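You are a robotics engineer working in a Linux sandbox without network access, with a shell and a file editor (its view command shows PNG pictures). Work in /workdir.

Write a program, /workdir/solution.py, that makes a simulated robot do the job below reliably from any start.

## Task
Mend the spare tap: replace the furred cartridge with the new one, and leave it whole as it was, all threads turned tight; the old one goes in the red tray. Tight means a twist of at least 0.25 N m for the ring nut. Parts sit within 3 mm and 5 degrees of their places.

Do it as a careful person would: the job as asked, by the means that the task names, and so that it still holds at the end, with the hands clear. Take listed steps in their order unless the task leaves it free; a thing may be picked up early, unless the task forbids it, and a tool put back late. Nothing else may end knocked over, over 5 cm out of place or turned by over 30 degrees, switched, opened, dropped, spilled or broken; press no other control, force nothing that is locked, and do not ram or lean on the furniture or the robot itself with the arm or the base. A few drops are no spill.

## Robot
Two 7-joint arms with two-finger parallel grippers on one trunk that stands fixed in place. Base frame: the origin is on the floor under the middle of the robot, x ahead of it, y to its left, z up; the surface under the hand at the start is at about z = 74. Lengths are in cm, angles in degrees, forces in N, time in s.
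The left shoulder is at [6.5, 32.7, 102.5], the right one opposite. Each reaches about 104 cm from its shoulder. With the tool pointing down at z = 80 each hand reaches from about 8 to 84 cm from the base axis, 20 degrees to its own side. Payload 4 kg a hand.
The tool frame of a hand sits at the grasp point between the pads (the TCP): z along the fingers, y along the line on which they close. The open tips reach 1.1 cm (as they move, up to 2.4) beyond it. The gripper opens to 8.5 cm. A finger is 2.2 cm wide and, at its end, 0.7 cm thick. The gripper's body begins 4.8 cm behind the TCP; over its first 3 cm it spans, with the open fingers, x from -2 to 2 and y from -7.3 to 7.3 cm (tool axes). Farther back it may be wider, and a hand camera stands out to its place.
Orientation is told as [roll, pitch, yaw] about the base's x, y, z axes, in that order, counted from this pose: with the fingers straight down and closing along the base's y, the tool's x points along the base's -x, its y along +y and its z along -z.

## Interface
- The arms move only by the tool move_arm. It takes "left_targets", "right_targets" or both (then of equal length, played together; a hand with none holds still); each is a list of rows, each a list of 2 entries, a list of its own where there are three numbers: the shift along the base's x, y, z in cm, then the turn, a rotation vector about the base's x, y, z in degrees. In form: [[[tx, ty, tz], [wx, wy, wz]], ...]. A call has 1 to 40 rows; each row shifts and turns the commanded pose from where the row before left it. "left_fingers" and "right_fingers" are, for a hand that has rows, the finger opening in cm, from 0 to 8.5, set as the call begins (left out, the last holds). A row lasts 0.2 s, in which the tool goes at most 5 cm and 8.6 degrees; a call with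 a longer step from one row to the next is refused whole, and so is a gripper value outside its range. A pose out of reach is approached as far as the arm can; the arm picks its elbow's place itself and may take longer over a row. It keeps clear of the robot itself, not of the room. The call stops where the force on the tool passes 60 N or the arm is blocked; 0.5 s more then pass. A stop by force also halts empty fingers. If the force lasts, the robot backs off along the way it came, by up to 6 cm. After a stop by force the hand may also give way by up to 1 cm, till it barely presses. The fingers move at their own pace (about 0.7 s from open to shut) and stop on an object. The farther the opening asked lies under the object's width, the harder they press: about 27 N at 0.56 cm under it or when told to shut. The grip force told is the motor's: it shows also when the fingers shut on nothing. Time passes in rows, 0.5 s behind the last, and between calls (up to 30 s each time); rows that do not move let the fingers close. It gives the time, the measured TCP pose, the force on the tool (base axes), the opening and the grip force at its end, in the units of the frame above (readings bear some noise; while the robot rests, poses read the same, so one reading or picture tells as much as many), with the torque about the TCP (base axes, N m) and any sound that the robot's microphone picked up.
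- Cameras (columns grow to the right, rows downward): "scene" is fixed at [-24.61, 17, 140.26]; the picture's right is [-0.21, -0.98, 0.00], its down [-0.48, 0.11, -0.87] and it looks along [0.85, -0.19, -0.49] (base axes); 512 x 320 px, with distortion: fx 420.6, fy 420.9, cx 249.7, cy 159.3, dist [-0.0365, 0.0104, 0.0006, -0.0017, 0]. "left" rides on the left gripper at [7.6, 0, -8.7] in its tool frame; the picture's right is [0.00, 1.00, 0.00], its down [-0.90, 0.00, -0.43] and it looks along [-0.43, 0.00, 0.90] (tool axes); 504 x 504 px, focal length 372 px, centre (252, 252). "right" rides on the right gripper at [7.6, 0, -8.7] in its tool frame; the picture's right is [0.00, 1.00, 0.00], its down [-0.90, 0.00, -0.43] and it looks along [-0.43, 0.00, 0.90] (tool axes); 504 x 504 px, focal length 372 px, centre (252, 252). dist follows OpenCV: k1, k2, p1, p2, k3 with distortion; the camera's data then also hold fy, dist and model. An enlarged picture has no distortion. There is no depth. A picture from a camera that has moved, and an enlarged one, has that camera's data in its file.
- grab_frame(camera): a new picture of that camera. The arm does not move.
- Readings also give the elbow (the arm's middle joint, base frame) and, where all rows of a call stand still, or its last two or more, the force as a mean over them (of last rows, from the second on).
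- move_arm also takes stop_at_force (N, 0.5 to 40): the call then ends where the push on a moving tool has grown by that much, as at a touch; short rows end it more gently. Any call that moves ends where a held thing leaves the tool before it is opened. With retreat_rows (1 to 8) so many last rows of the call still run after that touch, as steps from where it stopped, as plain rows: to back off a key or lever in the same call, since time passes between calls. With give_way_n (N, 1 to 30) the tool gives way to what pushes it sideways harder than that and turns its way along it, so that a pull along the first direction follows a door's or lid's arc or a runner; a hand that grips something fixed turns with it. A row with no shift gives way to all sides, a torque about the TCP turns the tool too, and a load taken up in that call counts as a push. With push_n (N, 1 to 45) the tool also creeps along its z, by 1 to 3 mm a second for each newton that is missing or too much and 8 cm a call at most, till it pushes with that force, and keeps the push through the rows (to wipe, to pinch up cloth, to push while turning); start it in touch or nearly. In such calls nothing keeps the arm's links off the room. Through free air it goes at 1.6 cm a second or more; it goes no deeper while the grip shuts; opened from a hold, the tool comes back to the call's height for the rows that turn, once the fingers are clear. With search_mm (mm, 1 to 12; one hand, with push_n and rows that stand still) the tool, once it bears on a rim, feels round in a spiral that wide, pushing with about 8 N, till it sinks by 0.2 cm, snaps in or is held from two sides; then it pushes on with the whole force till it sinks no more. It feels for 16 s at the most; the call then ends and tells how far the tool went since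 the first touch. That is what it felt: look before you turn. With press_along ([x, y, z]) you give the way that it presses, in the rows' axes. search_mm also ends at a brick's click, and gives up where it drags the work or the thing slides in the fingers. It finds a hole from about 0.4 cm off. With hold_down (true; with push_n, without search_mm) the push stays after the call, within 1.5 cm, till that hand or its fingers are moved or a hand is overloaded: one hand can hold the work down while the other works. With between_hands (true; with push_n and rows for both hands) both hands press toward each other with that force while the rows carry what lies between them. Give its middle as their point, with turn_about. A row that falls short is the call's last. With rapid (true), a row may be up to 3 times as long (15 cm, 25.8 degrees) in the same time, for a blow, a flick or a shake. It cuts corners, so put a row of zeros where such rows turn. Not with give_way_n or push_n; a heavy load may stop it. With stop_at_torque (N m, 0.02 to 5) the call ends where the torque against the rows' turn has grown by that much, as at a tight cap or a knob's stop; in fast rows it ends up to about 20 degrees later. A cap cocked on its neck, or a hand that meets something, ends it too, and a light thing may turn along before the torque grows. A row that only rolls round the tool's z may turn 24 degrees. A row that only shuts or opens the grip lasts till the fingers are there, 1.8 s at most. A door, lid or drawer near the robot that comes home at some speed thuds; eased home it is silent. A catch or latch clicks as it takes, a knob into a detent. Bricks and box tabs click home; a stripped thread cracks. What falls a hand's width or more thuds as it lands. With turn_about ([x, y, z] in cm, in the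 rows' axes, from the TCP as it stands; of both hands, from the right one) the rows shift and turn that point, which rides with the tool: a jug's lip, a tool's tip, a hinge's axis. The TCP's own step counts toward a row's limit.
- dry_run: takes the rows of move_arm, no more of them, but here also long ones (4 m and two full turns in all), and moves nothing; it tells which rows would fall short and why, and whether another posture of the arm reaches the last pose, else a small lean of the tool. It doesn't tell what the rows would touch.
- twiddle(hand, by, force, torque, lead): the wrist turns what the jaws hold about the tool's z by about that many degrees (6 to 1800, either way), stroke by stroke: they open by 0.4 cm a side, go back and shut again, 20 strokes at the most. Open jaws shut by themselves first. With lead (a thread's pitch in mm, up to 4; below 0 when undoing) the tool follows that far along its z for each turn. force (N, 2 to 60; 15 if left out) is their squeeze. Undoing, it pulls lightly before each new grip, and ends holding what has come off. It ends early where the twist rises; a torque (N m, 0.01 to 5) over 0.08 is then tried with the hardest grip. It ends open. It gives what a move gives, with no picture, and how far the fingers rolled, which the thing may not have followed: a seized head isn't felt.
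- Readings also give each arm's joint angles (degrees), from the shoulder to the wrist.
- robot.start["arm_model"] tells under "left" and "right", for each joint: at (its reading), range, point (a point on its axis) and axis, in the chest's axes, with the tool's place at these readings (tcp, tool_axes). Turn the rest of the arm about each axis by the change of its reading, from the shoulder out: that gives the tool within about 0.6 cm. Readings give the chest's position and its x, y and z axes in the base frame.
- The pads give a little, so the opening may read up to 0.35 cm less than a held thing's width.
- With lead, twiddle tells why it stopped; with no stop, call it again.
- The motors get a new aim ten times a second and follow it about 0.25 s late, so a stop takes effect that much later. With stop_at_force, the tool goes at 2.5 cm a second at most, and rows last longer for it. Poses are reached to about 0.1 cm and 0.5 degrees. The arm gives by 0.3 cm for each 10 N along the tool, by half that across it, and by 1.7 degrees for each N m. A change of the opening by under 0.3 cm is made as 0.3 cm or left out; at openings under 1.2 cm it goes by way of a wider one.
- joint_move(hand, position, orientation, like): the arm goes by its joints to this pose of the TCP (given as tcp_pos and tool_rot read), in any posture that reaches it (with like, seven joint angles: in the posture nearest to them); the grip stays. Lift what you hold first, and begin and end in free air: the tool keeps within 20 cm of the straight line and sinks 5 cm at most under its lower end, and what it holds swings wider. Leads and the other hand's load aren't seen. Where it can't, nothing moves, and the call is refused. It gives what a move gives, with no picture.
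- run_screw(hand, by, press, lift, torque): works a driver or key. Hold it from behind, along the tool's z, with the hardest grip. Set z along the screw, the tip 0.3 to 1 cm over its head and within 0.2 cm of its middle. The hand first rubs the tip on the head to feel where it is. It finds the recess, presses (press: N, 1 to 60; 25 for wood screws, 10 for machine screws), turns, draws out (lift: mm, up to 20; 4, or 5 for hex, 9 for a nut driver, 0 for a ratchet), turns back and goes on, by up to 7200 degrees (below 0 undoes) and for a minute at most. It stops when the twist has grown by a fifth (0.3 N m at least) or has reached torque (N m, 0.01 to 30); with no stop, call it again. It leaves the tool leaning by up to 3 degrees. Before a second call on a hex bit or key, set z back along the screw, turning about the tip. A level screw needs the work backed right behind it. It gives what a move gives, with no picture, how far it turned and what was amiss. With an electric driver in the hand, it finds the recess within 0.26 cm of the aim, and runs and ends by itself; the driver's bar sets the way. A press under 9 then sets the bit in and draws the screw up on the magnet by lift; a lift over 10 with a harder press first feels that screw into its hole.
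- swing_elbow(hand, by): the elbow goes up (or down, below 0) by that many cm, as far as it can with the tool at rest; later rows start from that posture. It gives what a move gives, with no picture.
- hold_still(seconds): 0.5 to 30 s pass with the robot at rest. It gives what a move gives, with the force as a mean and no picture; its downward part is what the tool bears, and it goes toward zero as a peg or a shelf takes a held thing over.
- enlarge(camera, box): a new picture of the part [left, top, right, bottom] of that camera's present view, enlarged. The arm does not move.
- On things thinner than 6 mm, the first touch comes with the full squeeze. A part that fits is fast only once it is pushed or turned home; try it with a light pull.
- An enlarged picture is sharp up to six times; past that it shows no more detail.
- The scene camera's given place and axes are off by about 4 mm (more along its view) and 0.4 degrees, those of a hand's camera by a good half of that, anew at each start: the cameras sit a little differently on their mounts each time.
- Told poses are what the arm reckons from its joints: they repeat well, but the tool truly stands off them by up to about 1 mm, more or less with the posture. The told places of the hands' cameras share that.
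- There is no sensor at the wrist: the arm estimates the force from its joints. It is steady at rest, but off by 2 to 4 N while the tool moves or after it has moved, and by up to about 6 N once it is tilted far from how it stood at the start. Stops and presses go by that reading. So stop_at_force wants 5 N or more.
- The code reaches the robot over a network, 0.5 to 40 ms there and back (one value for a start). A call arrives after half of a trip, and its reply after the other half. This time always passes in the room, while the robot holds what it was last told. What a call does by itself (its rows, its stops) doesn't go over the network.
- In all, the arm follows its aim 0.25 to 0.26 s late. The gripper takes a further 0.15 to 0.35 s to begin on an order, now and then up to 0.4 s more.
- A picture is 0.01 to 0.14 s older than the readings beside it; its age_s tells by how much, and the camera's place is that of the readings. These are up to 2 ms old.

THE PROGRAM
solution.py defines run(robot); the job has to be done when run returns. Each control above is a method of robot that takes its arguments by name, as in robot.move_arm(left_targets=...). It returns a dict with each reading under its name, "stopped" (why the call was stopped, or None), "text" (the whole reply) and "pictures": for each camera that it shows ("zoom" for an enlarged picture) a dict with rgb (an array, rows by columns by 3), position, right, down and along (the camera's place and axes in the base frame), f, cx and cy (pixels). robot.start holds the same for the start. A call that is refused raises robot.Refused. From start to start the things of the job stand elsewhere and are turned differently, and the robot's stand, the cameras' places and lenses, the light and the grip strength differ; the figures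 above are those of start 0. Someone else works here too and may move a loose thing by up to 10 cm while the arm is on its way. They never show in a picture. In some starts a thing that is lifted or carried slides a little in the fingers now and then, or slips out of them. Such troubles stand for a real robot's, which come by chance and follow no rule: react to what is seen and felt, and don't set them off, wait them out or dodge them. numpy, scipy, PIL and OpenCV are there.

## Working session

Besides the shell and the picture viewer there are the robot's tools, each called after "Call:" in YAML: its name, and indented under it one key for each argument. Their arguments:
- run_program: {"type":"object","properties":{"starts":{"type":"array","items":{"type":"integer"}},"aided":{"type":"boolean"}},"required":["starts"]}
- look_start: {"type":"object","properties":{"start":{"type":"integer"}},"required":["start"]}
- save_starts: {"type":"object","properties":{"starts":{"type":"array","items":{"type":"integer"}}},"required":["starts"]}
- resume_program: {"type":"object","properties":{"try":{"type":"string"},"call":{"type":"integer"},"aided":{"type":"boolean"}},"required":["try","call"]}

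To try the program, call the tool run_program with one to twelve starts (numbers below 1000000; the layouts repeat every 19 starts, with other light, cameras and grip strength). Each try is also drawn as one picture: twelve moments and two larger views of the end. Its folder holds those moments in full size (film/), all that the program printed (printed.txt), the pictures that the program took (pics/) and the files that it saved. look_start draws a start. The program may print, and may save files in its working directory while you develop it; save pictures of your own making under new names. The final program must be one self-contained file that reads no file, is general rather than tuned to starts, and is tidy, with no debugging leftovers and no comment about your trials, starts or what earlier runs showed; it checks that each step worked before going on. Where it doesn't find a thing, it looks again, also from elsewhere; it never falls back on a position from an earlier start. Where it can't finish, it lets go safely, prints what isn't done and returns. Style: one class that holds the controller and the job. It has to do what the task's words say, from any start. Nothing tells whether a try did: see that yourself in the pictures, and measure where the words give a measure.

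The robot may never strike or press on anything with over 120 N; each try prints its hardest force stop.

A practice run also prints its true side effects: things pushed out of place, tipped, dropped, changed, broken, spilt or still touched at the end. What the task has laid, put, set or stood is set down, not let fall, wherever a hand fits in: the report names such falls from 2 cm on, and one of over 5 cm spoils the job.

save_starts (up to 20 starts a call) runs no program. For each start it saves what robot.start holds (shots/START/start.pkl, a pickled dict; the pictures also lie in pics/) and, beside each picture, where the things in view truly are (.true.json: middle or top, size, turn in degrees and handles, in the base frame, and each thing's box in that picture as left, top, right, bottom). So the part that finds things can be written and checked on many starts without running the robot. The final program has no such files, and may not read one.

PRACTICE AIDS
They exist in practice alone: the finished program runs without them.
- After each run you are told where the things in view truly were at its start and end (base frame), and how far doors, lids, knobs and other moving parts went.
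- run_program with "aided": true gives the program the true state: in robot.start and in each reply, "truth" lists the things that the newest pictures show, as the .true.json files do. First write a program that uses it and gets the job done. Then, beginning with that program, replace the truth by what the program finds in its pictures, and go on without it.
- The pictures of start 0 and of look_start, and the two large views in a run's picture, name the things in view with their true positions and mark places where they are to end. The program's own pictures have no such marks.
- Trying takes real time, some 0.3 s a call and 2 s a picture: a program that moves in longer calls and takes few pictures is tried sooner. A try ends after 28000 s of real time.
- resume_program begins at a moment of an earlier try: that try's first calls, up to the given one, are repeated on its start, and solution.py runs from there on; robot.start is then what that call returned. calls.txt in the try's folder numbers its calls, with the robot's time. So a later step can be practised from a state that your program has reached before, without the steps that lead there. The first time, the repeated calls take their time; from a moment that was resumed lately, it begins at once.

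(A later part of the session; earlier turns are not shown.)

```bash
cd /workdir && sed -n 1,400p src/c_job.py
```

```text
# ---------------------------------------------------------------- the hand

DOWN = frame(turn=180 * Y)
UPPER_ARM, FOREARM, WRIST_LENGTH = 42.1, 31.5, 31.0
WRIST_RANGE = 105
PITCH = 0.15
TRAY_FLOOR = 0.4
FIRM_TWIST = 0.35
FEELING_TURN = 24
TRIES = 12
STILL = [[0, 0, 0], [0, 0, 0]]
# width: between the pads; opening: to pass round it; tips: the fingers' ends over its underside;
# middle: where it is held when it has tumbled; entry: how far over its seat it first meets the tap
PARTS = {"lever": Record(width=4.2, opening=6.4, tips=0.25, middle=0.8, entry=1.8),
         "ring nut": Record(width=5.05, opening=7.0, tips=0.4, middle=1.6, entry=2.8),
         "old cartridge": Record(width=3.5, opening=5.8, tips=2.7, middle=2.3, entry=2.2),
         "new cartridge": Record(width=3.5, opening=5.8, tips=2.7, middle=2.3, entry=2.2)}


def tool_pose(position, yaw, lean=0):
    """The tool pointing down, then leant so that its fingers point toward the camera's side."""
    return frame(position, yaw * Z) @ frame(turn=lean * Y) @ DOWN


def tool_yaw(tools):
    turn = tools @ DOWN
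    return np.degrees(np.arctan2(turn[..., 1, 0] - turn[..., 0, 1], turn[..., 0, 0] + turn[..., 1, 1]))


def tool_lean(tools):
    return 180 - tilt(tools)


def tool_swing(tool):
    """The rotation vector that is left of a tool's turn once its yaw is taken out."""
    return turn_between(tool_pose((0, 0, 0), tool_yaw(tool)), tool)


def camera_pose(picture):
    pose = frame(picture["position"])
    pose[:3, :3] = Rotation.from_matrix(np.array([picture[axis] for axis in ("right", "down", "along")]).T).as_matrix()
    return pose


def grasps(name, tumbled):
    """Tool poses in a part's frame that hold it across its diameter, clear of the lever's handle."""
    part, lever = PARTS[name], name == "lever"
    if tumbled:
        ways = product((82, 90, 98, 262, 270, 278), range(90, 271, 10)) if lever else product([0], range(0, 360, 5))
        return np.array([tool_pose(part.middle * Z, yaw, lean) @ frame(-1.8 * Z) for yaw, lean in ways])
    leans = np.arange(-32, 33, 8)
    heights = part.tips + 0.9 * np.cos(np.radians(leans)) + 1.1 * np.abs(np.sin(np.radians(leans)))
    return np.array([tool_pose(height * Z, yaw, lean) @ frame(-1.4 * Z)
                     for yaw in ((0, 180) if lever else [0]) for lean, height in zip(leans, heights)])


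def stances(name):
    """The ways to leave a part on the table, with a cost each: upright, tipping upright, or on its side."""
    tipping = {"lever": 25 * X, "ring nut": 25 * Y}.get(name, 15 * Y)
    sides = {"lever": LEVER_ON_SIDE, "ring nut": [resting("ring nut", turn * Y) for turn in (-90, 90)]}.get(name, [])
    return [(UPRIGHT, 0)] + [(resting(name, side * tipping), 6) for side in (-1, 1)] + [(pose, 20) for pose in sides]


def hand_points(gap):
    """Points on the parts of the hand that can touch something, in the tool's frame."""
    body = [(x, y, -4.8) for x in (-2, 2) for y in np.linspace(-7.3, 7.3, 7)]
    camera = [(x, y, -8.0) for x in (6, 10) for y in (-4.5, -1.5, 1.5, 4.5)]
    return np.vstack([*finger_pieces(gap)[:4], body, camera, *[ring(4.8, -back, 8) for back in (10, 17, 24, 31)]])


def clearances(heights, poses, points):
    """For each pose: how far the points that it carries stay from all on the plan that reaches up to them."""
    levels = TABLE + np.arange(0.0, 17.0, 0.5)
    maps = np.array([cv2.distanceTransform((heights <= level).astype(np.uint8), cv2.DIST_L2, 3) / 4 for level in levels])
    found = []
    for some in np.array_split(poses, len(poses) // 2000 + 1):
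        placed = points @ np.swapaxes(some[:, :3, :3], 1, 2) + some[:, None, :3, 3]
        level = np.clip((placed[..., 2] - TABLE - 0.4) // 0.5, 0, len(levels) - 1).astype(int)
        column, row = np.moveaxis(np.clip(project(PLAN, placed).round(), 0, np.array(PLAN.size[::-1]) - 1).astype(int), -1, 0)
        found.append(np.where(placed[..., 2] > TABLE + 0.1, np.minimum(maps[level, row, column], 20), -5).min(1))
    return np.concatenate(found)


def require(condition, trouble):
    """Ends the present attempt at a step unless the condition holds."""
    if not condition:
        raise InterruptedError(trouble)


class TapMender:
    """Drives one arm through the job; the other is kept out of the way."""

    def __init__(self, robot):
        self.robot = robot
        self.reading = robot.start
        self.hand = "right"
        self.aims = {hand: self.tool(hand) for hand in SIDE}
        self.told_mounts = {hand: inverse(self.tool(hand)) @ camera_pose(robot.start["pictures"][hand]) for hand in SIDE}
        self.mounts = dict(self.told_mounts)
        self.ground = np.zeros(PLAN.size, bool)
        self.unfit = np.zeros(PLAN.size, bool)
        self.sightings = []
        self.tap = None
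        self.places = {}
        self.held = None
        self.grip = None
        self.missed_grasps = []
        self.wary = False
        self.tight = False
        self.snapped = False

    # ------------------------------------------------------------ moving

    def call(self, control, **arguments):
        self.reading = {**self.reading, **getattr(self.robot, control)(**arguments)}
        if self.reading["stopped"] or "out of reach" in self.reading["text"] or "push_n" in arguments:
            self.aims[self.hand] = self.tool()
            return False
        return True

    def told(self, quantity):
        return self.reading[f"{self.hand}_{quantity}"]

    def tool(self, hand=None):
        """The measured pose of a hand's tool."""
        hand = hand or self.hand
        pose = frame(self.reading[f"{hand}_tcp_pos"])
        pose[:3, :3] = Rotation.from_euler("xyz", self.reading[f"{hand}_tool_rot"], degrees=True).as_matrix()
        return pose @ DOWN

    @property
    def aim(self):
        return self.aims[self.hand]

    def shoulder(self, hand=None):
        return np.array([6.5, 32.7 * SIDE[hand or self.hand], 102.5])

    def twist(self, tools):
        """How far these tool poses are turned from the middle of the wrist's range."""
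        out = tools[..., :3, 3] - self.shoulder()
        return wrapped(tool_yaw(tools) - np.degrees(np.arctan2(out[..., 1], out[..., 0])) - 180)

    def roll_to(self, goal):
        """The change of yaw that leads to the goal within the wrist's range."""
        sweep = bearing(goal[:3, 3] - self.shoulder()) - bearing(self.aim[:3, 3] - self.shoulder())
        return wrapped(sweep) + self.twist(goal) - self.twist(self.aim)

    def move(self, goal, step=3.0, roll=None, roll_step=8.0, fingers=None, **guard):
        """Moves the tool straight to a pose. Returns whether it got there without a stop."""
        start, roll = self.aim, self.roll_to(goal) if roll is None else roll
        way, swing = goal[:3, 3] - start[:3, 3], tool_swing(goal) - tool_swing(start)
        count = int(max(1, np.ceil(np.linalg.norm(way) / step), np.ceil((abs(roll) + np.linalg.norm(swing)) / roll_step)))
        path = [frame(start[:3, 3] + part * way, tool_swing(start) + part * swing)
                @ tool_pose((0, 0, 0), tool_yaw(start) + part * roll) for part in np.linspace(0, 1, count + 1)]
        rows = [[(b - a)[:3, 3].tolist(), turn_between(a, b).tolist()] for a, b in zip(path, path[1:])]
        if fingers is not None:
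            guard[f"{self.hand}_fingers"] = fingers
        leaning = max(tool_lean(start), tool_lean(goal)) > 20 and np.linalg.norm(swing) + abs(roll) > 12
        batch = 2 if leaning else 40
        for first in range(0, count, batch):
            arrived = self.call("move_arm", **{f"{self.hand}_targets": rows[first:first + batch]}, **guard)
            if arrived:
                self.aims[self.hand] = path[min(first + batch, count)]
            self.check_hold()
            if not self.reading["stopped"] and (leaning or not arrived):
                self.raise_elbow()
            if not arrived:
                return False
        return True

    def raise_elbow(self):
        """Swings the elbow back up if it has sunk to one side, toward the room or the other arm."""
        out = carried(self.aim, -WRIST_LENGTH * Z) - self.shoulder()
        if abs(np.cross(heading(bearing(out)), self.told("elbow") - self.shoulder())[2]) > 12:
            self.call("swing_elbow", hand=self.hand, by=10)

    def rise(self, height, **options):
        return self.move(shifted(self.aim, height * Z), roll=0, **options)

    def set_fingers(self, opening):
        self.call("move_arm", **{f"{self.hand}_targets": [STILL] * 3, f"{self.hand}_fingers": opening})

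    def cruise(self):
        """The height at which the tool and what it holds pass over all that stands on the table."""
        lever_on = self.tap is None or self.on_tap("lever")
        return TABLE + (20.5 if lever_on else 19.0)

    def travel(self, goal, fingers=None):
        """Goes up, across and down to a pose in free air. Returns whether it got there."""
        here, there, way = self.aim[2, 3], goal[2, 3], apart(self.aim[:3, 3], goal[:3, 3])
        far = way > 1.5 or np.linalg.norm(turn_between(self.aim, goal)) > 12
        height = max(there, self.cruise() if far else here, min(here, TABLE + 30) if way > 12 else 0)
        if min(height, self.cruise()) > here + 0.5:
            self.rise(min(height, self.cruise()) - here)
        if far and self.aim[2, 3] < self.cruise() - 3:
            return False
        over = shifted(goal, (height - there) * Z)
        if far and max(tool_lean(self.aim), tool_lean(goal)) > 35:
            for pose in (self.aim, over):
                self.move(tool_pose(pose[:3, 3], tool_yaw(pose)))
        if not self.move(over, fingers=fingers) and self.reading["stopped"]:
            return False
        return np.allclose(self.aim, goal, atol=0.01) or self.move(goal, step=0.5, stop_at_force=15)

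    def settle_on(self, goal):
        """Trims the aim until the measured pose is the goal."""
        for _ in range(2):
            error = (goal - self.tool())[:3, 3]
            if np.linalg.norm(error) < 0.04:
                break
            self.move(frame(self.aim[:3, 3] + error, turn_between(self.tool(), goal)) @ shifted(self.aim, -self.aim[:3, 3]))

    def clear_arm(self):
        """Takes the present arm up and to its own side."""
        rest = tool_pose((28, 32 * SIDE[self.hand], TABLE + 38), 90 * SIDE[self.hand])
        self.rise(max(0.0, self.cruise() - self.aim[2, 3]))
        self.move(tool_pose(self.aim[:3, 3] + (rest - self.aim)[:3, 3] * (0.3, 0.0, 0.7), tool_yaw(self.aim)))
        self.move(rest)

    # ------------------------------------------------------------ choosing poses

    def strain(self, tools):
        """How awkward these tool poses, and the heights over them, are for the arm with its elbow up."""
        wrist = tools[..., :3, 3] - WRIST_LENGTH * tools[..., :3, 2] - self.shoulder()
        wrist[..., 2] += np.maximum(self.cruise() - tools[..., 2, 3], 0)
        reach, level = np.linalg.norm(wrist, axis=-1), np.hypot(wrist[..., 0], wrist[..., 1])
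        slope = np.arctan2(wrist[..., 2], level) - np.arccos(
            np.clip((FOREARM ** 2 + reach ** 2 - UPPER_ARM ** 2) / (2 * FOREARM * reach), -1, 1))
        outward = (tools[..., :2, 2] * wrist[..., :2]).sum(-1) / level
        bend = np.degrees(np.arccos(np.clip(outward * np.cos(slope) + tools[..., 2, 2] * np.sin(slope), -1, 1)))
        across = np.linalg.norm(wrist + self.shoulder() * (0, 2, 0), axis=-1)
        lean, twist = tool_lean(tools), np.abs(self.twist(tools))
        return (5 * np.maximum(reach - (UPPER_ARM + FOREARM - 2.1), 0) + np.maximum(28 - reach, 0) + np.maximum(bend - 108, 0)
                + lean / 12 + 2 * np.maximum(lean - 67, 0) + (lean > 35) * np.maximum(55 - twist, 0) / 12
                + np.maximum(twist - 90, 0) ** 2 / 600 + np.maximum(38 - across, 0) / 2)

    def height_maps(self, without):
        """The heights on the plan of the known things, and those to allow for all else that is not bare table."""
        known, prints = np.zeros(PLAN.size), np.zeros(PLAN.size, bool)
        for name, pose in self.things():
            for piece in convex_pieces(SHAPES[name]):
                points = carried(pose, piece)
                area = covered(PLAN, [points])
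                prints |= area
                if name != without:
                    known = np.maximum(known, area * points[:, 2].max())
        unknown = TABLE + np.maximum(np.linalg.norm((GRID - self.tap[:3, 3])[..., :2], axis=-1) - 18, 5)
        return known, (self.unfit | ~(self.ground | grown(prints, 4))) * unknown

    def burden(self, name, tools, on_tap):
        """The cost of these tool poses with the open hand round a part: strain, turning and crowding."""
        cost = self.strain(tools) + np.abs(wrapped(tool_yaw(tools) - tool_yaw(self.aim))) / 400
        easy = cost < 20
        cost[~easy] += 50
        if easy.any() and not on_tap:
            points = hand_points(PARTS[name].opening)
            known, unknown = (clearances(heights, tools[easy], points) for heights in self.height_maps(name))
            cost[easy] += 10 * np.maximum(1.0 - known, 0) + 0.3 * np.maximum(2.5 - known, 0) + 2 * np.maximum(1.5 - unknown, 0)
        return cost

    def choose_grasp(self, name, goals):
        """The tool pose that takes a part best from where it is to one of the goals."""
        holds = grasps(name, tilt(self.places[name]) > 50)
        spins = np.array([self.places[name] @ frame(turn=yaw * Z) for yaw in ([0] if name == "lever" else range(0, 360, 10))])
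        tools = spins[:, None] @ holds
        cost = self.burden(name, tools, self.on_tap(name))
        cost += (self.burden(name, goals.poses[:, None] @ holds, goals.on_tap) + goals.costs[:, None]).min(0)
        for missed in self.missed_grasps:
            if apart(missed[:3, 3], self.places[name][:3, 3]) < 5:
                cost += 3 * np.exp(-2 * ((tools - missed)[..., :3, :3] ** 2).sum((-1, -2)))
        spin, hold = np.unravel_index(cost.argmin(), cost.shape)
        self.places[name] = spins[spin]
        return tools[spin, hold]

    def choose_goal(self, goals):
        """The goal that is best reached with the held part."""
        tools = goals.poses @ inverse(self.grip)
        best = np.argmin(self.burden(self.held, tools, goals.on_tap) + goals.costs)
        require(self.strain(tools[best]) < 16, "the grasp does not suit the goal")
        return goals.poses[best]

    def viewpoint(self, point, height, yaws=range(0, 360, 15)):
        """An easy tool pose at this height whose axis passes through the point."""
        tools = np.array([tool_pose(point, yaw, lean) @ frame((point[2] - height) / np.cos(np.radians(lean)) * Z)
                          for yaw in tool_yaw(self.aim) + np.array(yaws) for lean in range(0, 33, 8)])
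        return tools[np.argmin(self.burden(None, tools, True))]

    def parking_goals(self, name):
        """Free places on the table near the tap, well away from its edge."""
        spots = np.array([frame(self.tap[:3, 3] * (1, 1, 0) + radius * heading(angle), yaw * Z)
                          for radius in np.arange(9, 26, 1.5) for angle in range(0, 360, 10) for yaw in range(0, 360, 30)])
        plain_costs = (0.12 * np.linalg.norm((spots[:, :3, 3] - self.tap[:3, 3])[:, :2], axis=1)
                       + 0.5 * np.maximum(np.linalg.norm((spots[:, :3, 3] - self.shoulder())[:, :2], axis=1) - 63, 0))
        footprint = np.vstack([ring(PARTS[name].width / 2, 1.5, 12)] + [[(x, 0, 3.0) for x in (4, 6, 8)]] * (name == "lever"))
        maps, poses, costs = self.height_maps(name), [], []
        for stance, extra in stances(name):
            points = carried(stance, footprint) * (1, 1, 0) + (TABLE + 0.5) * Z
            known, unknown = (clearances(heights, spots, points) for heights in maps)
            cost = extra + plain_costs + 0.4 * np.maximum(4.0 - known, 0) ** 2 + 0.13 * np.maximum(8.0 - unknown, 0) ** 2
            best = np.argsort(cost)[:150]
            poses.append(spots[best] @ stance)
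            costs.append(cost[best])
        return Record(poses=np.vstack(poses), costs=np.concatenate(costs), on_tap=False)

    def tray_goals(self, name):
        poses = np.array([self.places["tray"] @ frame(TRAY_FLOOR * Z, yaw * Z) for yaw in range(0, 360, 15)])
        return Record(poses=poses, costs=np.zeros(len(poses)), on_tap=False)

    def tap_goals(self, name):
        yaws = [0] if name == "lever" else range(0, 360, 15)
        poses = np.array([self.tap @ frame(SEAT[name] * Z, yaw * Z) for yaw in yaws])
        return Record(poses=poses, costs=np.zeros(len(poses)), on_tap=True)

    # ------------------------------------------------------------ looking

    def things(self, without=()):
        """All that is known to be there, with its pose."""
        found = list(self.places.items()) + ([] if self.tap is None else assembled(self.tap, ["base", "body"]))
        if self.held:
            found.append((self.held, self.tool() @ self.grip))
        return [(name, pose) for name, pose in found if name not in without]

    def on_tap(self, name):
        if name not in self.places:
            return False
        middle = carried(self.places[name], 2 * Z)
        return apart(middle, self.tap[:3, 3]) < 3 and middle[2] > TABLE + 7

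    def make_view(self, picture, hand):
        """A picture with its camera, colour masks and edges. Notes where it shows bare table."""
        rgb = np.ascontiguousarray(picture["rgb"])
        centre = np.array([picture["cx"], picture["cy"]]) - 0.5
        if np.any(picture.get("dist")):
            lens = np.array([[picture["f"], 0, centre[0]], [0, picture["f"], centre[1]], [0, 0, 1]])
            rgb = cv2.undistort(rgb, lens, np.array(picture["dist"], float))
        view = Record(camera=self.tool(hand) @ self.mounts[hand], focal=picture["f"], centre=centre,
                      size=rgb.shape[:2], tensor=edge_tensor(rgb))
        view.masks = colour_masks(rgb, view.tensor)
        fingers = [carried(self.tool(hand), piece) for piece in finger_pieces(self.reading[f"{hand}_finger_gap"])]
        view.clear = (~grown(covered(view, fingers), 5)).astype(np.float32)
        free = (view.clear > 0) & ~grown(silhouette(view, self.things()), 7)
        view.backdrop = backdrop(view, free)
        for grey in ("steel", "furred"):
            view.masks[grey] &= ~view.backdrop
        seen = rectified(view, free, TABLE) > 0.99
        seen &= (GRID + TABLE * Z - view.camera[:3, 3]) @ view.camera[:3, 2] > 1
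        bare = cv2.medianBlur(view.masks["table"].astype(np.uint8), 7)
        self.ground[seen] = rectified(view, bare, TABLE)[seen] > 0.5
        return view

    def look(self):
        self.call("grab_frame", camera=self.hand)
        return self.make_view(self.reading["pictures"][self.hand], self.hand)

    def survey_poses(self):
        """High viewpoints that together cover the table before the robot."""
        side = SIDE[self.hand]
        return [tool_pose((x, y * side, TABLE + 34), yaw * side)
                for x, y, yaw in ((42, -2, 45), (48, -8, 90), (56, 8, 180), (44, 18, 250), (36, 8, 180), (58, 18, 90))]

    def survey(self):
        """Finds the tap, the tray and the new cartridge, and picks the arm that reaches them best."""
        best = {}

        def take_in(views):
            for view in views:
                self.tap = find_tap(view) if self.tap is None else self.tap
            others = [] if self.tap is None else assembled(self.tap, WHOLE_TAP)
            for view, name in product(views, ("tray", "new cartridge")):
                for found in table_matches(view, name, others):
                    rating = found.score + found.sight
                    if min(found.support, found.colour, found.sight) > 0.4 and rating > best.get(name, 0):
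                        best[name], self.places[name] = rating, found.pose
            return self.tap is not None and len(best) == 2

        complete = take_in([self.make_view(self.robot.start["pictures"][hand], hand) for hand in SIDE])
        if not complete:
            self.hand = "left"
            self.clear_arm()
            self.hand = "right"
            for pose in self.survey_poses():
                self.travel(pose)
                if take_in([self.look()]):
                    break
            else:
                raise RuntimeError("the tap, the tray or the new cartridge was not found")
        points = [self.tap[:3, 3]] + [pose[:3, 3] for pose in self.places.values()]
        worker, idle = sorted(SIDE, key=lambda hand: max(apart(point, self.shoulder(hand)) for point in points))
        self.hand = idle
        self.clear_arm()
        self.hand = worker
        self.places.update(assembled(self.tap, ["old cartridge", "ring nut", "lever"]))

    def sight_tap(self):
        """Fits the whole tap in a new picture, to refine its place and the camera's mounting."""
        view, others = self.look(), self.things(without=WHOLE_TAP)
        tap, _ = fit_edges(view, assembled(self.tap, WHOLE_TAP), [X, Y], [4 * Z], others)
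        tap, support = fit_edges(view, assembled(tap, WHOLE_TAP), [0.3 * X, 0.3 * Y, 1.1 * view.camera[:3, 2]],
```

```bash
cd /workdir && sed -n 400,800p src/c_job.py
```

```text
        tap, support = fit_edges(view, assembled(tap, WHOLE_TAP), [0.3 * X, 0.3 * Y, 1.1 * view.camera[:3, 2]],
                                 [1.5 * Z], others, rounds=5)
        if support > 0.35:
            point = carried(inverse(view.camera), carried(tap, 11 * Z))
            self.sightings.append((self.tool() @ self.told_mounts[self.hand], point, bearing(tap[:, 0])))
            self.solve_sightings()

    def solve_sightings(self):
        """Least squares for the error in the camera's mounting (six figures) and the tap's axis (two)."""
        rows = [np.diag([4, 4, 2, 230, 230, 230, 0, 0])]
        values = [np.zeros(8)]
        for camera, point, _ in self.sightings:
            axes, ray = camera[:3, :3], camera[:3, :3] @ point / np.linalg.norm(point)
            weight = 50 * np.eye(3) - 38 * np.outer(ray, ray)
            rows.append(weight @ np.hstack([axes, axes @ np.cross(np.eye(3), point).T, -np.eye(3)[:, :2]]))
            values.append(weight @ ((TABLE + 11) * Z - carried(camera, point)))
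        solution = np.linalg.lstsq(np.vstack(rows), np.concatenate(values), rcond=None)[0]
        self.mounts[self.hand] = self.told_mounts[self.hand] @ frame(solution[:3], np.degrees(solution[3:6]))
        self.tap = frame((*solution[6:], TABLE), bearing(sum(heading(yaw) for _, _, yaw in self.sightings)) * Z)
        self.places.update(assembled(self.tap, ["old cartridge", "ring nut", "lever"]))

    def measure_tap(self):
        """Looks at the tap from three sides, which also shows how the camera sits on the hand."""
        middle = bearing(self.tap[:3, 3] - self.shoulder()) + 180
        for turn in (-110, 0, 110, 55, -55):
            self.travel(tool_pose(self.tap[:3, 3] + 21 * Z, middle + turn * SIDE[self.hand]), fingers=8.5)
            self.sight_tap()
            if len(self.sightings) == 3:
                return
        raise RuntimeError("the tap could not be measured")

    def recognise(self, name, anywhere=True):
        """Looks for a thing in a new picture, first where it is expected. Returns whether it was seen."""
        view, others = self.look(), self.things(without=(name, "tray"))
        searches = [lambda: [match(view, name, self.places[name], others)]]
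        if anywhere:
            searches.append(lambda: table_matches(view, name, others))
        if anywhere and name in PARTS:
            searches.insert(0 if self.on_tap(name) else 2, lambda: tap_matches(view, name, self.tap, others))
        matches = []
        for search in searches:
            matches += search()
            if any(map(is_plain, matches)) and not self.wary:
                break
        found = best_match(view, name, matches, others)
        self.note("find", name, found)
        if found:
            self.places[name] = found.pose
        return found is not None

    def middle(self, name):
        return carried(self.places[name], 1.5 * Z)

    def locate(self, name):
        """Looks for a thing where it last was, then all around, until it is seen from close above."""
        last = self.middle(name)
        wider = [self.viewpoint(point, height, range(turn - 20, turn + 21, 20))
                 for point, height in ((last, TABLE + 32), (self.tap[:3, 3] + 9 * Z, TABLE + 23)) for turn in (0, 120, 240)]
        searches = [self.viewpoint(last, self.cruise()), *wider, *self.survey_poses()]
        for _ in range(20):
            if not searches:
                break
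            self.travel(searches.pop(0), fingers=None if self.held else 8.5)
            if self.recognise(name):
                offset = carried(inverse(self.tool()), self.middle(name))
                if np.hypot(*offset[:2]) < 3.5 and self.aim[2, 3] < self.cruise() + 1:
                    return
                searches.insert(0, self.viewpoint(self.middle(name), self.cruise()))
        raise RuntimeError(f"the {name} was not found")

    def measure_grip(self):
        """Finds how the held part sits between the fingers."""
        view, tool, name = self.look(), self.tool(), self.held
        view.clear = 1 - covered(view, [carried(tool, PALM)]).astype(np.float32)
        pose = tool @ self.grip
        across, along = np.cross(tool[:3, 1], pose[:3, 2]), pose[:3, 2]
        turns = [along] * (name == "lever")
        pose, support = fit_edges(view, [(name, pose)], [0.7 * across, 0.9 * along], [14 * t for t in turns])
        if support < 0.5:
            swung, swung_support = fit_edges(view, [(name, pose)], [0.5 * across, 0.5 * along],
                                             [14 * tool[:3, 1]] + [6 * t for t in turns], rounds=5)
            pose = swung if swung_support > support + 0.06 else pose
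        pose, support = fit_edges(view, [(name, pose)], [0.12 * across, 0.12 * along, 0.12 * tool[:3, 1]], [2 * t for t in turns])
        self.note("grip", name, pose, support)
        if support > 0.35:
            self.grip = inverse(tool) @ pose

    # ------------------------------------------------------------ handling

    def grips(self, name):
        return abs(self.told("finger_gap") - PARTS[name].width) < 0.45

    def check_hold(self):
        """Ends the attempt if the held part is gone; it will be looked for under the hand."""
        name = self.held
        if name and ("left the tool" in (self.reading["stopped"] or "") or not self.grips(name)):
            self.let_go()
            pose = self.places[name]
            self.places[name] = frame((*pose[:2, 3], TABLE + SEAT[name] * self.on_tap(name)), bearing(pose[:, 0]) * Z)
            raise InterruptedError("it slipped out of the fingers")

    def close_on(self, name):
        self.set_fingers(0)
        if not self.grips(name):
            self.set_fingers(PARTS[name].opening)
            raise InterruptedError("the fingers did not close on it")
        self.held, self.grip = name, inverse(self.tool()) @ self.places.pop(name)
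        self.grip[1, 3] = 0

    def let_go(self):
        name, self.held = self.held, None
        self.places[name] = self.tool() @ self.grip
        self.set_fingers(PARTS[name].opening)

    def take(self, name, goals):
        """Takes a part and lifts it free, checking on the way down that it is still there."""
        on_tap, grasp = self.on_tap(name), self.choose_grasp(name, goals)
        self.missed_grasps.append(grasp)
        hover = max(carried(self.places[name], outline(name))[:, 2].max() + 2.2 - grasp[2, 3], 1.5)
        require(self.travel(shifted(grasp, hover * Z), fingers=PARTS[name].opening), "the way to it is blocked")
        for _ in range(1 if on_tap else 2):
            before = self.places[name]
            if not on_tap:
                require(self.recognise(name, anywhere=False), "it is no longer where it was seen")
            shift, turn = self.middle(name) - carried(before, 1.5 * Z), turn_between(before, self.places[name])
            require(np.linalg.norm(shift) < 1.3, "it has moved")
            grasp = frame(self.middle(name), (name == "lever") * turn[2] * Z) @ frame(-carried(before, 1.5 * Z)) @ grasp
            self.places[name] = frame(self.middle(name), (name == "lever") * turn[2] * Z) @ frame(-carried(before, 1.5 * Z)) @ before
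            require(self.move(grasp, step=0.5, stop_at_force=9), "the fingers met something")
        if on_tap:
            self.settle_on(grasp)
        self.close_on(name)
        self.missed_grasps.clear()
        if on_tap and name == "ring nut":
            self.unscrew()
        self.rise(1.5, step=0.1 if on_tap else 0.3)

    def hold_over(self, goal, height):
        """Brings the held part over a goal and lines it up with it."""
        require(self.travel(shifted(goal, height * Z) @ inverse(self.grip)), "the way to its goal is blocked")
        self.measure_grip()
        target = shifted(goal, height * Z) @ inverse(self.grip)
        require(self.move(target), "the way to its goal is blocked")
        self.settle_on(target)

    def height_over(self, goal):
        return (self.tool() @ self.grip)[2, 3] - goal[2, 3]

    def lower(self, goal, slack):
        """Lowers the held part, slowly from this height over the goal on. Returns whether it came to bear on something."""
        gap = self.height_over(goal)
        if gap > slack + 0.1 and not self.rise(slack - gap, step=0.5, stop_at_force=8):
            return True
        return not self.rise(-min(gap, slack) - 0.9, step=0.08, stop_at_force=6)

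    def set_down(self, goal):
        """Stands the held part at the goal and draws the hand back."""
        self.hold_over(goal, 3.0)
        borne = self.lower(goal, 0.5)
        self.note("setdown", self.height_over(goal))
        if not borne or self.height_over(goal) > 0.6:
            self.unfit |= grown(silhouette(PLAN, [(self.held, goal)]), 4)
            raise InterruptedError("it found no proper footing")
        name = self.held
        self.let_go()
        self.places[name] = goal
        self.move(self.aim @ frame(-3 * Z), step=1.0)

    def pass_over(self, goal):
        """Carries the held part to a place high over the goal, from where the camera sees it."""
        tool = goal @ inverse(self.grip)
        require(self.travel(shifted(tool, (self.cruise() - tool[2, 3]) * Z)), "the way to its goal is blocked")

    def park(self):
        """Stands the held part on a place of the table that is seen to be free."""
        for _ in range(3):
            goal = self.choose_goal(self.parking_goals(self.held))
            self.pass_over(goal)
            self.look()
            if share(self.ground, grown(silhouette(PLAN, [(self.held, goal)]), 4)) > 0.93:
                break
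        self.set_down(goal)

    def lay_in_tray(self):
        """Stands the held cartridge in the middle of the tray."""
        for _ in range(4):
            tray, goal = self.places["tray"], self.choose_goal(self.tray_goals(self.held))
            self.pass_over(goal)
            if not self.recognise("tray"):
                self.locate("tray")
            elif apart(self.places["tray"][:3, 3], tray[:3, 3]) < 2:
                return self.set_down(self.choose_goal(self.tray_goals(self.held)))
        raise InterruptedError("the tray does not stay in its place")

    def insert(self, rest):
        """Lowers the held part onto the tap until it rests this far over its seat, feeling for the way in if need be."""
        name = self.held
        goal, entry = self.choose_goal(self.tap_goals(name)), PARTS[name].entry
        resting_pose = shifted(goal, rest * Z)
        for attempt in range(4):
            self.hold_over(goal, entry + (3.2 if name == "ring nut" else 0.9))
            self.lower(resting_pose, entry + 0.3 - rest)
            self.note("insert", name, self.height_over(resting_pose))
            if attempt and self.height_over(resting_pose) > 0.4:
                self.call("move_arm", **{f"{self.hand}_targets": [STILL] * 3}, push_n=9, search_mm=5, press_along=[0, 0, -1])
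                self.check_hold()
                self.note("search", name, self.height_over(resting_pose))
            if self.height_over(resting_pose) < 0.4:
                return
        raise InterruptedError("it does not go onto the tap")

    # ------------------------------------------------------------ the thread

    def stroke(self, angle, **options):
        """Turns the tool about the tap's axis, following the thread. Returns how far it turned."""
        start, axis = self.twist(self.aim), self.tap[:3, 3]
        climb = PITCH * angle / 360 if self.held else 0.0
        self.move(frame(axis + climb * Z, angle * Z) @ frame(-axis) @ self.aim, roll=angle, **options)
        self.note("stroke", angle, self.twist(self.aim) - start)
        return abs(self.twist(self.aim) - start)

    def room_to_turn(self, way):
        """How far the wrist can still turn anticlockwise (way 1) or clockwise (way -1), with that sign."""
        return way * WRIST_RANGE - self.twist(self.aim)

    def regrip_nut(self, way):
        """Turns the open hand back and takes the nut for a stroke this way."""
        nut = frame((*self.tap[:2, 3], max(self.places["ring nut"][2, 3], TABLE + SEAT["ring nut"])))
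        point = carried(nut, (PARTS["ring nut"].tips + 2.3) * Z)
        self.move(tool_pose(point, tool_yaw(self.aim)))
        self.stroke(self.room_to_turn(-way), roll_step=20)
        self.raise_elbow()
        self.settle_on(tool_pose(point, tool_yaw(self.aim)))
        self.places["ring nut"] = nut
        self.close_on("ring nut")

    def comes_off(self):
        """Tries the held nut with a light pull."""
        start = self.tool()[2, 3]
        self.rise(0.4, step=0.1)
        free = self.tool()[2, 3] - start > 0.15
        self.note("pull", self.tool()[2, 3] - start)
        if not free:
            self.rise(-0.4)
        return free

    def unscrew(self):
        """Turns the held nut until it lifts off."""
        self.tight = False
        for _ in range(12):
            if self.comes_off():
                return
            self.let_go()
            self.regrip_nut(1)
            self.stroke(self.room_to_turn(1), roll_step=15)
        raise RuntimeError("the ring nut does not come off")

    def resistance(self):
        """Turns the held nut on in short steps and lets it go. Returns the greatest twist that it bore at rest."""
        loaded = []
        for _ in range(3):
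            self.stroke(-FEELING_TURN / 3, roll_step=1.5)
            loaded.append(self.told("moment")[2])
        self.let_go()
        self.note("prove", max(loaded) - self.told("moment")[2], *[x - self.told("moment")[2] for x in loaded])
        return max(loaded) - self.told("moment")[2]

    def screw_tight(self):
        """Runs the nut down its thread until it has resisted firmly in two grips running."""
        turned, firm = 0, 0
        for _ in range(18):
            self.regrip_nut(-1)
            if not firm:
                turned += self.stroke(self.room_to_turn(-1) + FEELING_TURN, roll_step=6, stop_at_torque=0.4)
            firm = firm + 1 if self.resistance() > FIRM_TWIST else 0
            if firm == 2:
                require(turned > 600, "it jammed before the end of its thread")
                return
        raise InterruptedError("it did not come tight")

    # ------------------------------------------------------------ the job

    def fit_cartridge(self):
        self.insert(rest=0.0)
        self.let_go()

    def fit_nut(self):
        self.insert(rest=0.45)
        self.let_go()
        self.screw_tight()
        self.tight = True

    def fit_lever(self):
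        self.snapped = False
        self.insert(rest=0.2)
        self.rise(-1.8, step=0.1, stop_at_force=26)
        self.snapped = "snap" in self.reading["text"]
        self.let_go()

    def set_aside(self, name):
        return not self.on_tap(name)

    def in_tray(self, name):
        if not self.recognise("tray"):
            self.locate("tray")
        middle = carried(inverse(self.places["tray"]) @ self.places[name], 2.5 * Z)
        return abs(middle[0]) < 3.8 and abs(middle[1]) < 3.0 and middle[2] < 3.5

    def seated(self, name):
        seat = inverse(self.tap @ frame(SEAT[name] * Z)) @ self.places[name]
        fast = {"ring nut": self.tight, "lever": self.snapped and abs(bearing(seat[:, 0])) < 3.5}.get(name, True)
        return fast and apart(seat[:3, 3], (0, 0)) < 0.3 and abs(seat[2, 3]) < 0.5 and tilt(seat) < 5

    def bring(self, name, goals, put, arrived):
        """Takes a part and puts it somewhere, as often as it takes until it is seen to have arrived."""
        self.wary = False
        for _ in range(TRIES):
            try:
                if self.held:
                    self.park()
                self.locate(name)
                if tilt(self.places[name]) > 10:
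                    self.take(name, self.parking_goals(name))
                    self.park()
                    continue
                self.take(name, goals(name))
                put()
                self.locate(name)
                require(arrived(name), "it does not sit where it should")
                return
            except (InterruptedError, self.robot.Refused) as trouble:
                print(f"The {name}: {trouble}; trying again.")
                self.wary = True
        if self.held or not arrived(name):
            raise RuntimeError(f"the {name} could not be brought to its place")

    def confirm_tray(self):
        """Makes sure that the old cartridge still lies in the tray."""
        self.locate("old cartridge")
        if not self.in_tray("old cartridge"):
            self.bring("old cartridge", self.tray_goals, self.lay_in_tray, self.in_tray)

    def withdraw(self):
        """Lowers what is held until it bears on something, lets go and takes the arm away."""
        with suppress(InterruptedError, self.robot.Refused):
            if self.held:
                self.lower(UPRIGHT, 0.5)
                self.let_go()
        with suppress(InterruptedError, self.robot.Refused):
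            self.clear_arm()

    def mend(self):
        """Does the job's steps in their order, and tells which are left if one cannot be done."""
        steps = [("find the things", self.survey),
                 ("measure the tap", self.measure_tap),
                 ("take the lever off", self.bring, "lever", self.parking_goals, self.park, self.set_aside),
                 ("take the ring nut off", self.bring, "ring nut", self.parking_goals, self.park, self.set_aside),
                 ("put the old cartridge in the tray", self.bring, "old cartridge", self.tray_goals, self.lay_in_tray, self.in_tray),
                 ("put the new cartridge in", self.bring, "new cartridge", self.tap_goals, self.fit_cartridge, self.seated),
                 ("screw the ring nut tight", self.bring, "ring nut", self.tap_goals, self.fit_nut, self.seated),
                 ("push the lever on", self.bring, "lever", self.tap_goals, self.fit_lever, self.seated),
                 ("check the tray", self.confirm_tray)]
        try:
            while steps:
                _, action, *arguments = steps[0]
                action(*arguments)
                steps.pop(0)
            print("The tap is mended.")
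        except (RuntimeError, InterruptedError, self.robot.Refused) as problem:
            print(f"Stopped: {problem}. Not done: {', '.join(step[0] for step in steps)}.")
        self.withdraw()


def run(robot):
    TapMender(robot).mend()
```

```bash
cd /workdir && cat dev/wrap.py dev/drop.py dev/build.sh dev/ev.sh dev/vt.py; ls; ls runs 2>/dev/null | tail -20
```

```text
# ===== development wrapper (logging only) =====
import pickle, contextlib, traceback, sys, time
np.set_printoptions(suppress=True)
TN={'lever':'tap lever','ring nut':'ring nut','old cartridge':'old cartridge','new cartridge':'new cartridge','tray':'red tray'}
MID={'lever':(3.5,0,2.05),'ring nut':(0,0,1.65),'old cartridge':(0,0,3.4),'new cartridge':(0,0,3.4),'tray':(0,0,0.4)}
class Dev(TapMender):
    def __init__(s,robot):
        s.tr={}; s.n=0; s.nl=0; s.E=[]; s.G=0; s.seen(robot.start); super().__init__(robot)
    def seen(s,r):
        for t in r.get('truth',[]):
            if t['name']=='red tray' and 'top' not in t: continue
            n=t['name']
            if 'cartridge' in n and n!='new cartridge': n='old cartridge'
            s.tr[n]=t
    def call(s,control,**k):
        ok=super().call(control,**k); r=s.reading; s.seen(r); s.n+=1; h=s.hand
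        who=[f.name for f in traceback.extract_stack()[:-1] if f.name not in('call','move','run','mend','<module>','bring','<genexpr>','look')][-2:]
        ex=[l[:150] for l in r['text'].split('\n') if not l.startswith(('t:','left_','right_','chest')) and 'joints allow' not in l and 'so far' not in l and l.strip()]
        s.E.append(r[h+'_elbow']); s.G=max(s.G,r[h+'_gripper_force'])
        if control!='grab_frame':
            print(f"{s.n:3d} {r['t']:6.1f} {'/'.join(who):24s} {h[0]}",r[h+'_tcp_pos'],r[h+'_tool_rot'],'F',r[h+'_wrist_force'],'Mz',r[h+'_moment'][2],'g',r[h+'_finger_gap'],'J',[round(x) for x in r[h+'_joint angles'][4:]],'E',[round(x) for x in r[h+'_elbow']], ('>> '+' | '.join(ex)) if ex else '')
        return ok
    def make_view(s,p,hand):
        v=super().make_view(p,hand); s.nl+=1
        who=[f.name for f in traceback.extract_stack()[:-1] if f.name not in('look','run','mend','<module>','bring','recognise')][-1]
        cv2.imwrite(f'v{s.nl:02d}.png',np.asarray(p['rgb'])[...,::-1])
        pickle.dump(dict(pic={k:x for k,x in p.items() if k!='rgb'},hand=hand,r={k:x for k,x in s.reading.items() if k not in('pictures','arm_model')},truth=dict(s.tr),places=dict(s.places),tap=s.tap,held=s.held,grip=s.grip,mount=s.mounts[hand],who=who,ground=np.packbits(s.ground)),open(f'v{s.nl:02d}.pkl','wb'))
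        print(f'    v{s.nl:02d} {who}')
        return v
    def err(s,name,pose):
        t=s.tr.get(TN[name]); c=carried(pose,MID[name]); o=f'v{s.nl} at {np.round(pose[:3,3],1)} tilt {tilt(pose):.0f}'
        if t is None: return o
        return o+f" err {np.round(c-np.array(t.get('centre',t.get('top'))),2)}"+(f" eyaw {wrapped(bearing(pose[:,0])+90-t['yaw']):.1f}" if name=='lever' else '')+(f" ttilt {t['tilt']}" if t.get('tilt') else '')
    def note(s,kind,*a):
        if kind=='grip': print('  #',kind,a[0],s.err(a[0],a[1]),np.round(a[2:],2), 'in tool %s'%np.round(carried(inverse(s.tool()),a[1][:3,3]),2))
        elif kind=='find':
            t=s.tr.get(TN[a[0]],{})
            print('  #',kind,a[0],*([None,f'v{s.nl}',t.get('centre'),t.get('tilt')] if not a[1] else [s.err(a[0],a[1].pose),'c %.2f s %.2f v %.2f'%(a[1].colour,a[1].support,a[1].sight)]))
        else: print('  #',kind,*[np.round(x,2) if isinstance(x,float) else x for x in a],*(['nut',s.tr['ring nut']['centre'][2],s.tr['ring nut']['yaw']] if kind=='stroke' and 'ring nut' in s.tr else []))
    def solve_sightings(s):
        super().solve_sightings(); m=inverse(s.told_mounts[s.hand])@s.mounts[s.hand]
        res=[np.round(carried(c@m,p)-carried(s.tap,11*Z),2).tolist() for c,p,_ in s.sightings]
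        if len(res)>2: print('  # tap',np.round(s.tap[:2,3],2),'yaws',[round(y,1) for *_,y in s.sightings],'mount',np.round(m[:3,3],2),'res',res,'true',s.tr.get('ring nut',{}).get('centre'))
Job=Dev
#EXTRA
def run(robot):
    with open('log.txt','w') as f, contextlib.redirect_stdout(f):
        d=Job(robot); t=time.process_time(); msg=''
        try: d.mend()
        except Exception as e: traceback.print_exc(file=f); msg='CRASH '+repr(e)
    log=open('log.txt').read().split('\n')
    print(msg,' '.join(l.replace('; trying again','').replace('it slipped out of the fingers','slip').split(' Not done')[0] for l in log if l.startswith(('The ','Stopped','DROP'))),d.hand,'looks',d.nl,'cpu %.0f'%(time.process_time()-t),'grip',d.G,'Ez',min(e[2] for e in d.E),'Ey',min(e[1] for e in d.E[8:]),max(e[1] for e in d.E[8:]),'LEANT'*any('leant' in l for l in log),'inserts',sum('# insert' in l for l in log),'twists',*[l.split()[2] for l in log if '# prove' in l])
class X_(Dev):
    """practice only: lets each part tumble from a low height once, to exercise the recovery"""
    WHICH=None
    def __init__(s,robot):
        super().__init__(robot)
        s.rng=np.random.default_rng(int(np.asarray(robot.start['pictures']['scene']['rgb']).sum())%2**31); s.done=set(); s.step=0
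    def bring(s,name,*a):
        s.step+=1; return super().bring(name,*a)
    def travel(s,goal,fingers=None):
        if s.held and s.step not in s.done and (s.WHICH is None or s.step in s.WHICH) and apart(goal[:3,3],s.aim[:3,3])>4:
            s.done.add(s.step); r=s.rng; name=s.held
            if s.step>3 and r.random()<0.5:
                T=shifted(goal,r.uniform(0.2,1.0)*heading(r.uniform(0,360))+r.uniform(0,1.5)*Z)
            else:
                g=s.parking_goals(name); up=np.where(tilt(g.poses)<1)[0]
                for _ in range(400):
                    G=g.poses[up[r.integers(0,60)]]
                    part=frame(G[:3,3],r.uniform(40,65)*heading(r.uniform(0,360)))@frame(turn=r.uniform(0,360)*Z)
                    part=shifted(part,(TABLE+r.uniform(0.5,3)-carried(part,outline(name))[:,2].min())*Z)
                    T=part@inverse(s.grip)
                    if s.burden(name,T[None],False)[0]<7: break
            super().travel(T)
            s.set_fingers(8.5); s.call('hold_still',seconds=1.5); s.call('grab_frame',camera=s.hand)
            t=s.tr.get(TN[name],{}); print('DROP',name,t.get('centre'),t.get('tilt'))
            s.check_hold()
        return super().travel(goal,fingers)
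Job=X_
#!/bin/bash
cd /workdir; cat src/a_head.py src/b_find.py src/c_job.py > solution.py
python3 - "$@" <<'P'
import sys
w=open('dev/wrap.py').read()
open('solution.py','a').write(w.replace('#EXTRA',open(sys.argv[1]).read() if len(sys.argv)>1 else ''))
P
python3 -c "import solution" ; rm -rf __pycache__
#!/bin/bash
grep -E '#|>>|The |DROP|Stopped' runs/$1/log.txt | grep -vE '# (stroke|pull|prove|tap)|torque grew|lower/rise' | sed -E 's/ F \[[^]]*\] Mz [-0-9.]*//; s/left hand out of reach.*/OOR/; s/right hand out of reach.*/OOR/; s/the force on the tool changed.*/FORCE/; s/; trying again//; s/ +/ /g' | cut -c1-170
import sys,pickle,json,glob
exec(open('/workdir/src/a_head.py').read()+open('/workdir/src/b_find.py').read())
DOWN=frame(turn=180*Y)
def mkview(p):
    cam=np.eye(4); cam[:3,0]=p['right'];cam[:3,1]=p['down'];cam[:3,2]=p['along'];cam[:3,3]=p['position']
    u,_,vt=np.linalg.svd(cam[:3,:3]); cam[:3,:3]=u@vt
    rgb=np.asarray(p['rgb'])
    return Record(rgb=rgb,camera=cam,focal=p['f'],centre=np.array([p['cx'],p['cy']])-0.5,size=rgb.shape[:2],tensor=edge_tensor(rgb),clear=np.ones(rgb.shape[:2],np.float32),masks=colour_masks(rgb,edge_tensor(rgb)))
def load(f):
    d=pickle.load(open(f,'rb')); v=mkview(d[0]); v.r=d[1]; return v
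def draw(v,things,others=(),k=2,box=None,S=None):
    pts,n=visible_edges(v,things,others); uv=project(v,pts)
    if box is None:
        c=(uv.max(0)+uv.min(0))/2; h=(uv.max(0)-uv.min(0)).max()/2*1.15+6
    else: c,h=np.array(box[:2]),box[2]
    S=S or 500; k=S/(2*h)
    M=np.array([[k,0,S/2-k*c[0]],[0,k,S/2-k*c[1]]])
    im=cv2.warpAffine(np.ascontiguousarray(v.rgb[...,::-1]),M,(S,S),flags=cv2.INTER_CUBIC)
    for q in uv@M[:,:2].T+M[:,2]: cv2.circle(im,tuple(np.round(q*8).astype(int).tolist()),6,(255,0,255),-1,cv2.LINE_AA,3)
    return im
def sheet(ims,cols=3,f='/workdir/tmp/a.png'):
    ims=list(ims)
    while len(ims)%cols: ims.append(ims[0]*0)
    cv2.imwrite(f,np.vstack([np.hstack(ims[i:i+cols]) for i in range(0,len(ims),cols)]))

def toolof(r,h):
    T=np.eye(4); T[:3,:3]=Rotation.from_euler('xyz',r[h+'_tool_rot'],degrees=True).as_matrix(); T[:3,3]=r[h+'_tcp_pos']; return T@DOWN
def maskfingers(v,r,h):
    T=toolof(r,h); v.clear=(~grown(covered(v,[carried(T,p) for p in finger_pieces(r[h+'_finger_gap'])]),5)).astype(np.float32); return v
def starts():
    for i in range(19):
        s=pickle.load(open(f'/workdir/shots/{i}/start.pkl','rb')); T={}
        for c in ['scene','left','right']:
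            for t in json.load(open(f'/workdir/shots/{i}/pics/000_{c}.true.json'))['things']:
                if t['name']=='red tray' and 'top' not in t: continue
                T[t['name']]=t
        for h in SIDE:
            v=maskfingers(mkview(s['pictures'][h]),s,h); v.backdrop=backdrop(v,v.clear>0); v.masks['steel']&=~v.backdrop; v.masks['furred']&=~v.backdrop
            yield i,h,v,T
np.set_printoptions(suppress=True,precision=2,linewidth=200)
TN={'lever':'tap lever','ring nut':'ring nut','old cartridge':'old cartridge','new cartridge':'new cartridge','tray':'red tray'}
MID={'lever':(3.5,0,2.05),'ring nut':(0,0,1.65),'old cartridge':(0,0,3.4),'new cartridge':(0,0,3.4),'tray':(0,0,0.4)}
def lv(f,mount=None):
    d=pickle.load(open(f,'rb')); p=dict(d['pic']); p['rgb']=cv2.imread(f[:-3]+'png')[...,::-1].copy()
    v=mkview(p); v.told=v.camera.copy(); v.d=Record(**d); v.tool=toolof(d['r'],d['hand']); v.f=f; v.camera=(v.tool if np.linalg.norm(d['mount'][:3,3])>5 else v.told)@d['mount']
    maskfingers(v,d['r'],d['hand'])
    th=list(d['places'].items())+([] if d['tap'] is None else assembled(d['tap'],['base','body']))+([(d['held'],v.tool@d['grip'])] if d['held'] else []); v.things=th
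    v.backdrop=backdrop(v,(v.clear>0)&~grown(silhouette(v,th),7)); v.masks['steel']&=~v.backdrop; v.masks['furred']&=~v.backdrop
    if d['who']=='measure_grip': v.clear[:]=1
    return v
def meta(f): return Record(**pickle.load(open(f,'rb')))
dev
pics
runs
shots
solution.py
src
start0
tmp
020_start5
021_start1
021_start11
021_start3
021_start9
022_start19
022_start23
022_start27
022_start31
023_start2
024_start19
024_start20
025_start2
025_start4
025_start5
026_start2
026_start4
027_start4
027_start6
027_start9
```

```bash
cd /workdir && bash dev/ev.sh 027_start9 | grep -nE 'lever|DROP|Stopped' | tail -70; cat tmp/t4.py
```

```text
1: # find lever v6 at [46. -3.8 85.1] tilt 0 err [-0.05 0.05 -0.23] eyaw -0.3 c 0.82 s 0.71 v 1.00
4:DROP lever [51.1, 2.9, 76.0] 0
5:The lever: it slipped out of the fingers.
6: # find lever v7 at [54.6 3.5 74. ] tilt 0 err [ 0.01 -0.06 0.05] eyaw 0.1 c 0.76 s 0.65 v 1.00
7: # find lever v8 at [54.5 3.5 74. ] tilt 0 err [-0.03 0.09 0.05] eyaw -1.0 c 0.57 s 0.65 v 1.00
8: # find lever v9 at [54.5 3.5 74. ] tilt 0 err [-0.03 0.11 0.05] eyaw -1.7 c 0.47 s 0.69 v 0.92
9: # grip lever v11 at [54.8 6.3 77.2] tilt 0 err [0.06 0.12 0.01] eyaw 0.8 [0.66] in tool [-0.03 0.03 2.72]
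11: # find lever v12 at [54.8 6.4 74. ] tilt 0 err [ 0.03 -0.01 0.05] eyaw -0.7 c 0.86 s 0.61 v 1.00
16:DROP ring nut [53.9, -10.2, 75.6] 0
25:DROP old cartridge [35.6, -12.4, 77.4] 0
39:DROP new cartridge [62.0, -3.8, 77.4] 0
51:DROP ring nut [60.5, -8.6, 75.6] 0
60: # find lever v44 at [54.8 6.6 74. ] tilt 0 err [0.06 0.15 0.05] eyaw -0.2 c 0.84 s 0.59 v 1.00
61: # find lever v45 at [54.7 6.4 74. ] tilt 0 err [0.05 0.04 0.05] eyaw 0.5 c 0.81 s 0.67 v 1.00
62: # find lever v46 at [54.7 6.4 74. ] tilt 0 err [-0.04 -0.02 0.05] eyaw -0.6 c 0.68 s 0.64 v 0.92
63:DROP lever [55.9, -20.4, 74.8] 180
64:The lever: it slipped out of the fingers.
65: # find lever None v47 [55.9, -20.4, 74.8] 180
66: # find lever None v48 [55.9, -20.4, 74.8] 180
67: # find lever None v49 [55.9, -20.4, 74.8] 180
68: # find lever v50 at [ 54.5 -17.2 77. ] tilt 173 err [ 0.34 -0.14 0.57] eyaw -177.6 ttilt 180 c 0.34 s 0.56 v 1.00
69: # find lever v51 at [ 54.6 -17.2 77. ] tilt 173 err [ 0.28 -0.18 0.57] eyaw -180.0 ttilt 180 c 0.59 s 0.58 v 1.00
70: # find lever None v52 [55.9, -20.4, 74.8] 180
71:The lever: it is no longer where it was seen.
72: # find lever v53 at [ 54.5 -17.1 77. ] tilt 173 err [ 0.31 -0.06 0.57] eyaw -177.9 ttilt 180 c 0.50 s 0.55 v 1.00
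73: # find lever None v54 [55.9, -20.4, 74.8] 180
74:The lever: it is no longer where it was seen.
75: # find lever v55 at [ 54.5 -17. 77. ] tilt 173 err [0.33 0.09 0.57] eyaw -177.5 ttilt 180 c 0.47 s 0.54 v 1.00
76: # find lever None v56 [55.9, -20.4, 74.8] 180
77:The lever: it is no longer where it was seen.
78: # find lever v57 at [ 54.5 -17.1 77. ] tilt 173 err [ 0.28 -0.02 0.57] eyaw -177.7 ttilt 180 c 0.54 s 0.54 v 1.00
79: # find lever None v58 [55.9, -20.4, 74.8] 180
80:The lever: it is no longer where it was seen.
81: # find lever v59 at [ 54.5 -17.1 77. ] tilt 173 err [ 0.33 -0.01 0.57] eyaw -177.6 ttilt 180 c 0.52 s 0.54 v 1.00
82: # find lever None v60 [55.9, -20.4, 74.8] 180
83:The lever: it is no longer where it was seen.
84: # find lever v61 at [ 54.5 -17.1 77. ] tilt 173 err [ 0.27 -0.01 0.57] eyaw -177.7 ttilt 180 c 0.46 s 0.56 v 1.00
85: # find lever None v62 [55.9, -20.4, 74.8] 180
86:The lever: it is no longer where it was seen.
87: # find lever v63 at [ 54.5 -17.1 77. ] tilt 173 err [ 0.27 -0.01 0.57] eyaw -177.7 ttilt 180 c 0.51 s 0.55 v 1.00
90:The lever: the way to it is blocked.
91: # find lever v64 at [ 54.5 -17.1 77. ] tilt 173 err [ 0.27 -0.01 0.57] eyaw -177.7 ttilt 180 c 0.48 s 0.54 v 1.00
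92: # find lever None v65 [55.9, -20.4, 74.8] 180
93:The lever: it is no longer where it was seen.
94: # find lever v66 at [ 54.5 -17.1 77. ] tilt 173 err [ 0.33 -0.01 0.57] eyaw -177.8 ttilt 180 c 0.51 s 0.56 v 1.00
96: # find lever None v67 [55.9, -20.4, 74.8] 180
97:The lever: it is no longer where it was seen.
98: # find lever v68 at [ 54.5 -17.1 77. ] tilt 173 err [ 0.3 -0. 0.57] eyaw -177.4 ttilt 180 c 0.52 s 0.55 v 1.00
102:The lever: the way to it is blocked.
103: # find lever v69 at [ 54.4 -17. 74. ] tilt 0 err [-0.03 0.21 1.25] eyaw 180.0 ttilt 180 c 0.78 s 0.59 v 1.00
104: # find lever None v70 [55.9, -20.4, 74.8] 180
105:The lever: it is no longer where it was seen.
106:Stopped: the lever could not be brought to its place. Not done: push the lever on, check the tray.
exec(open('dev/vt.py').read())
import time
L=[('026_start2',n,m) for n,m in [(75,'ring nut'),(83,'ring nut'),(7,'lever'),(13,'lever'),(18,'lever'),(19,'lever'),(23,'lever'),(45,'old cartridge'),(50,'old cartridge')]]+[('026_start4',n,'old cartridge') for n in (21,27,28,29,31,32)]+[('025_start4',n,'lever') for n in (7,9,11,19,22,25)]
for run,n,name in L:
    v=lv(f'runs/{run}/v{n:02d}.pkl'); t0=time.time()
    others=[(k,p) for k,p in v.things if k not in(name,'tray')]
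    m=best_match(v,name,table_matches(v,name,others),others); t=v.d.truth[TN[name]]
    print(run,n,name,t['centre'],t['tilt'],'->',m and (carried(m.pose,MID[name]),round(tilt(m.pose)),'c %.2f s %.2f v %.2f'%(m.colour,m.support,m.sight)),'%.0f s'%(time.time()-t0))
```

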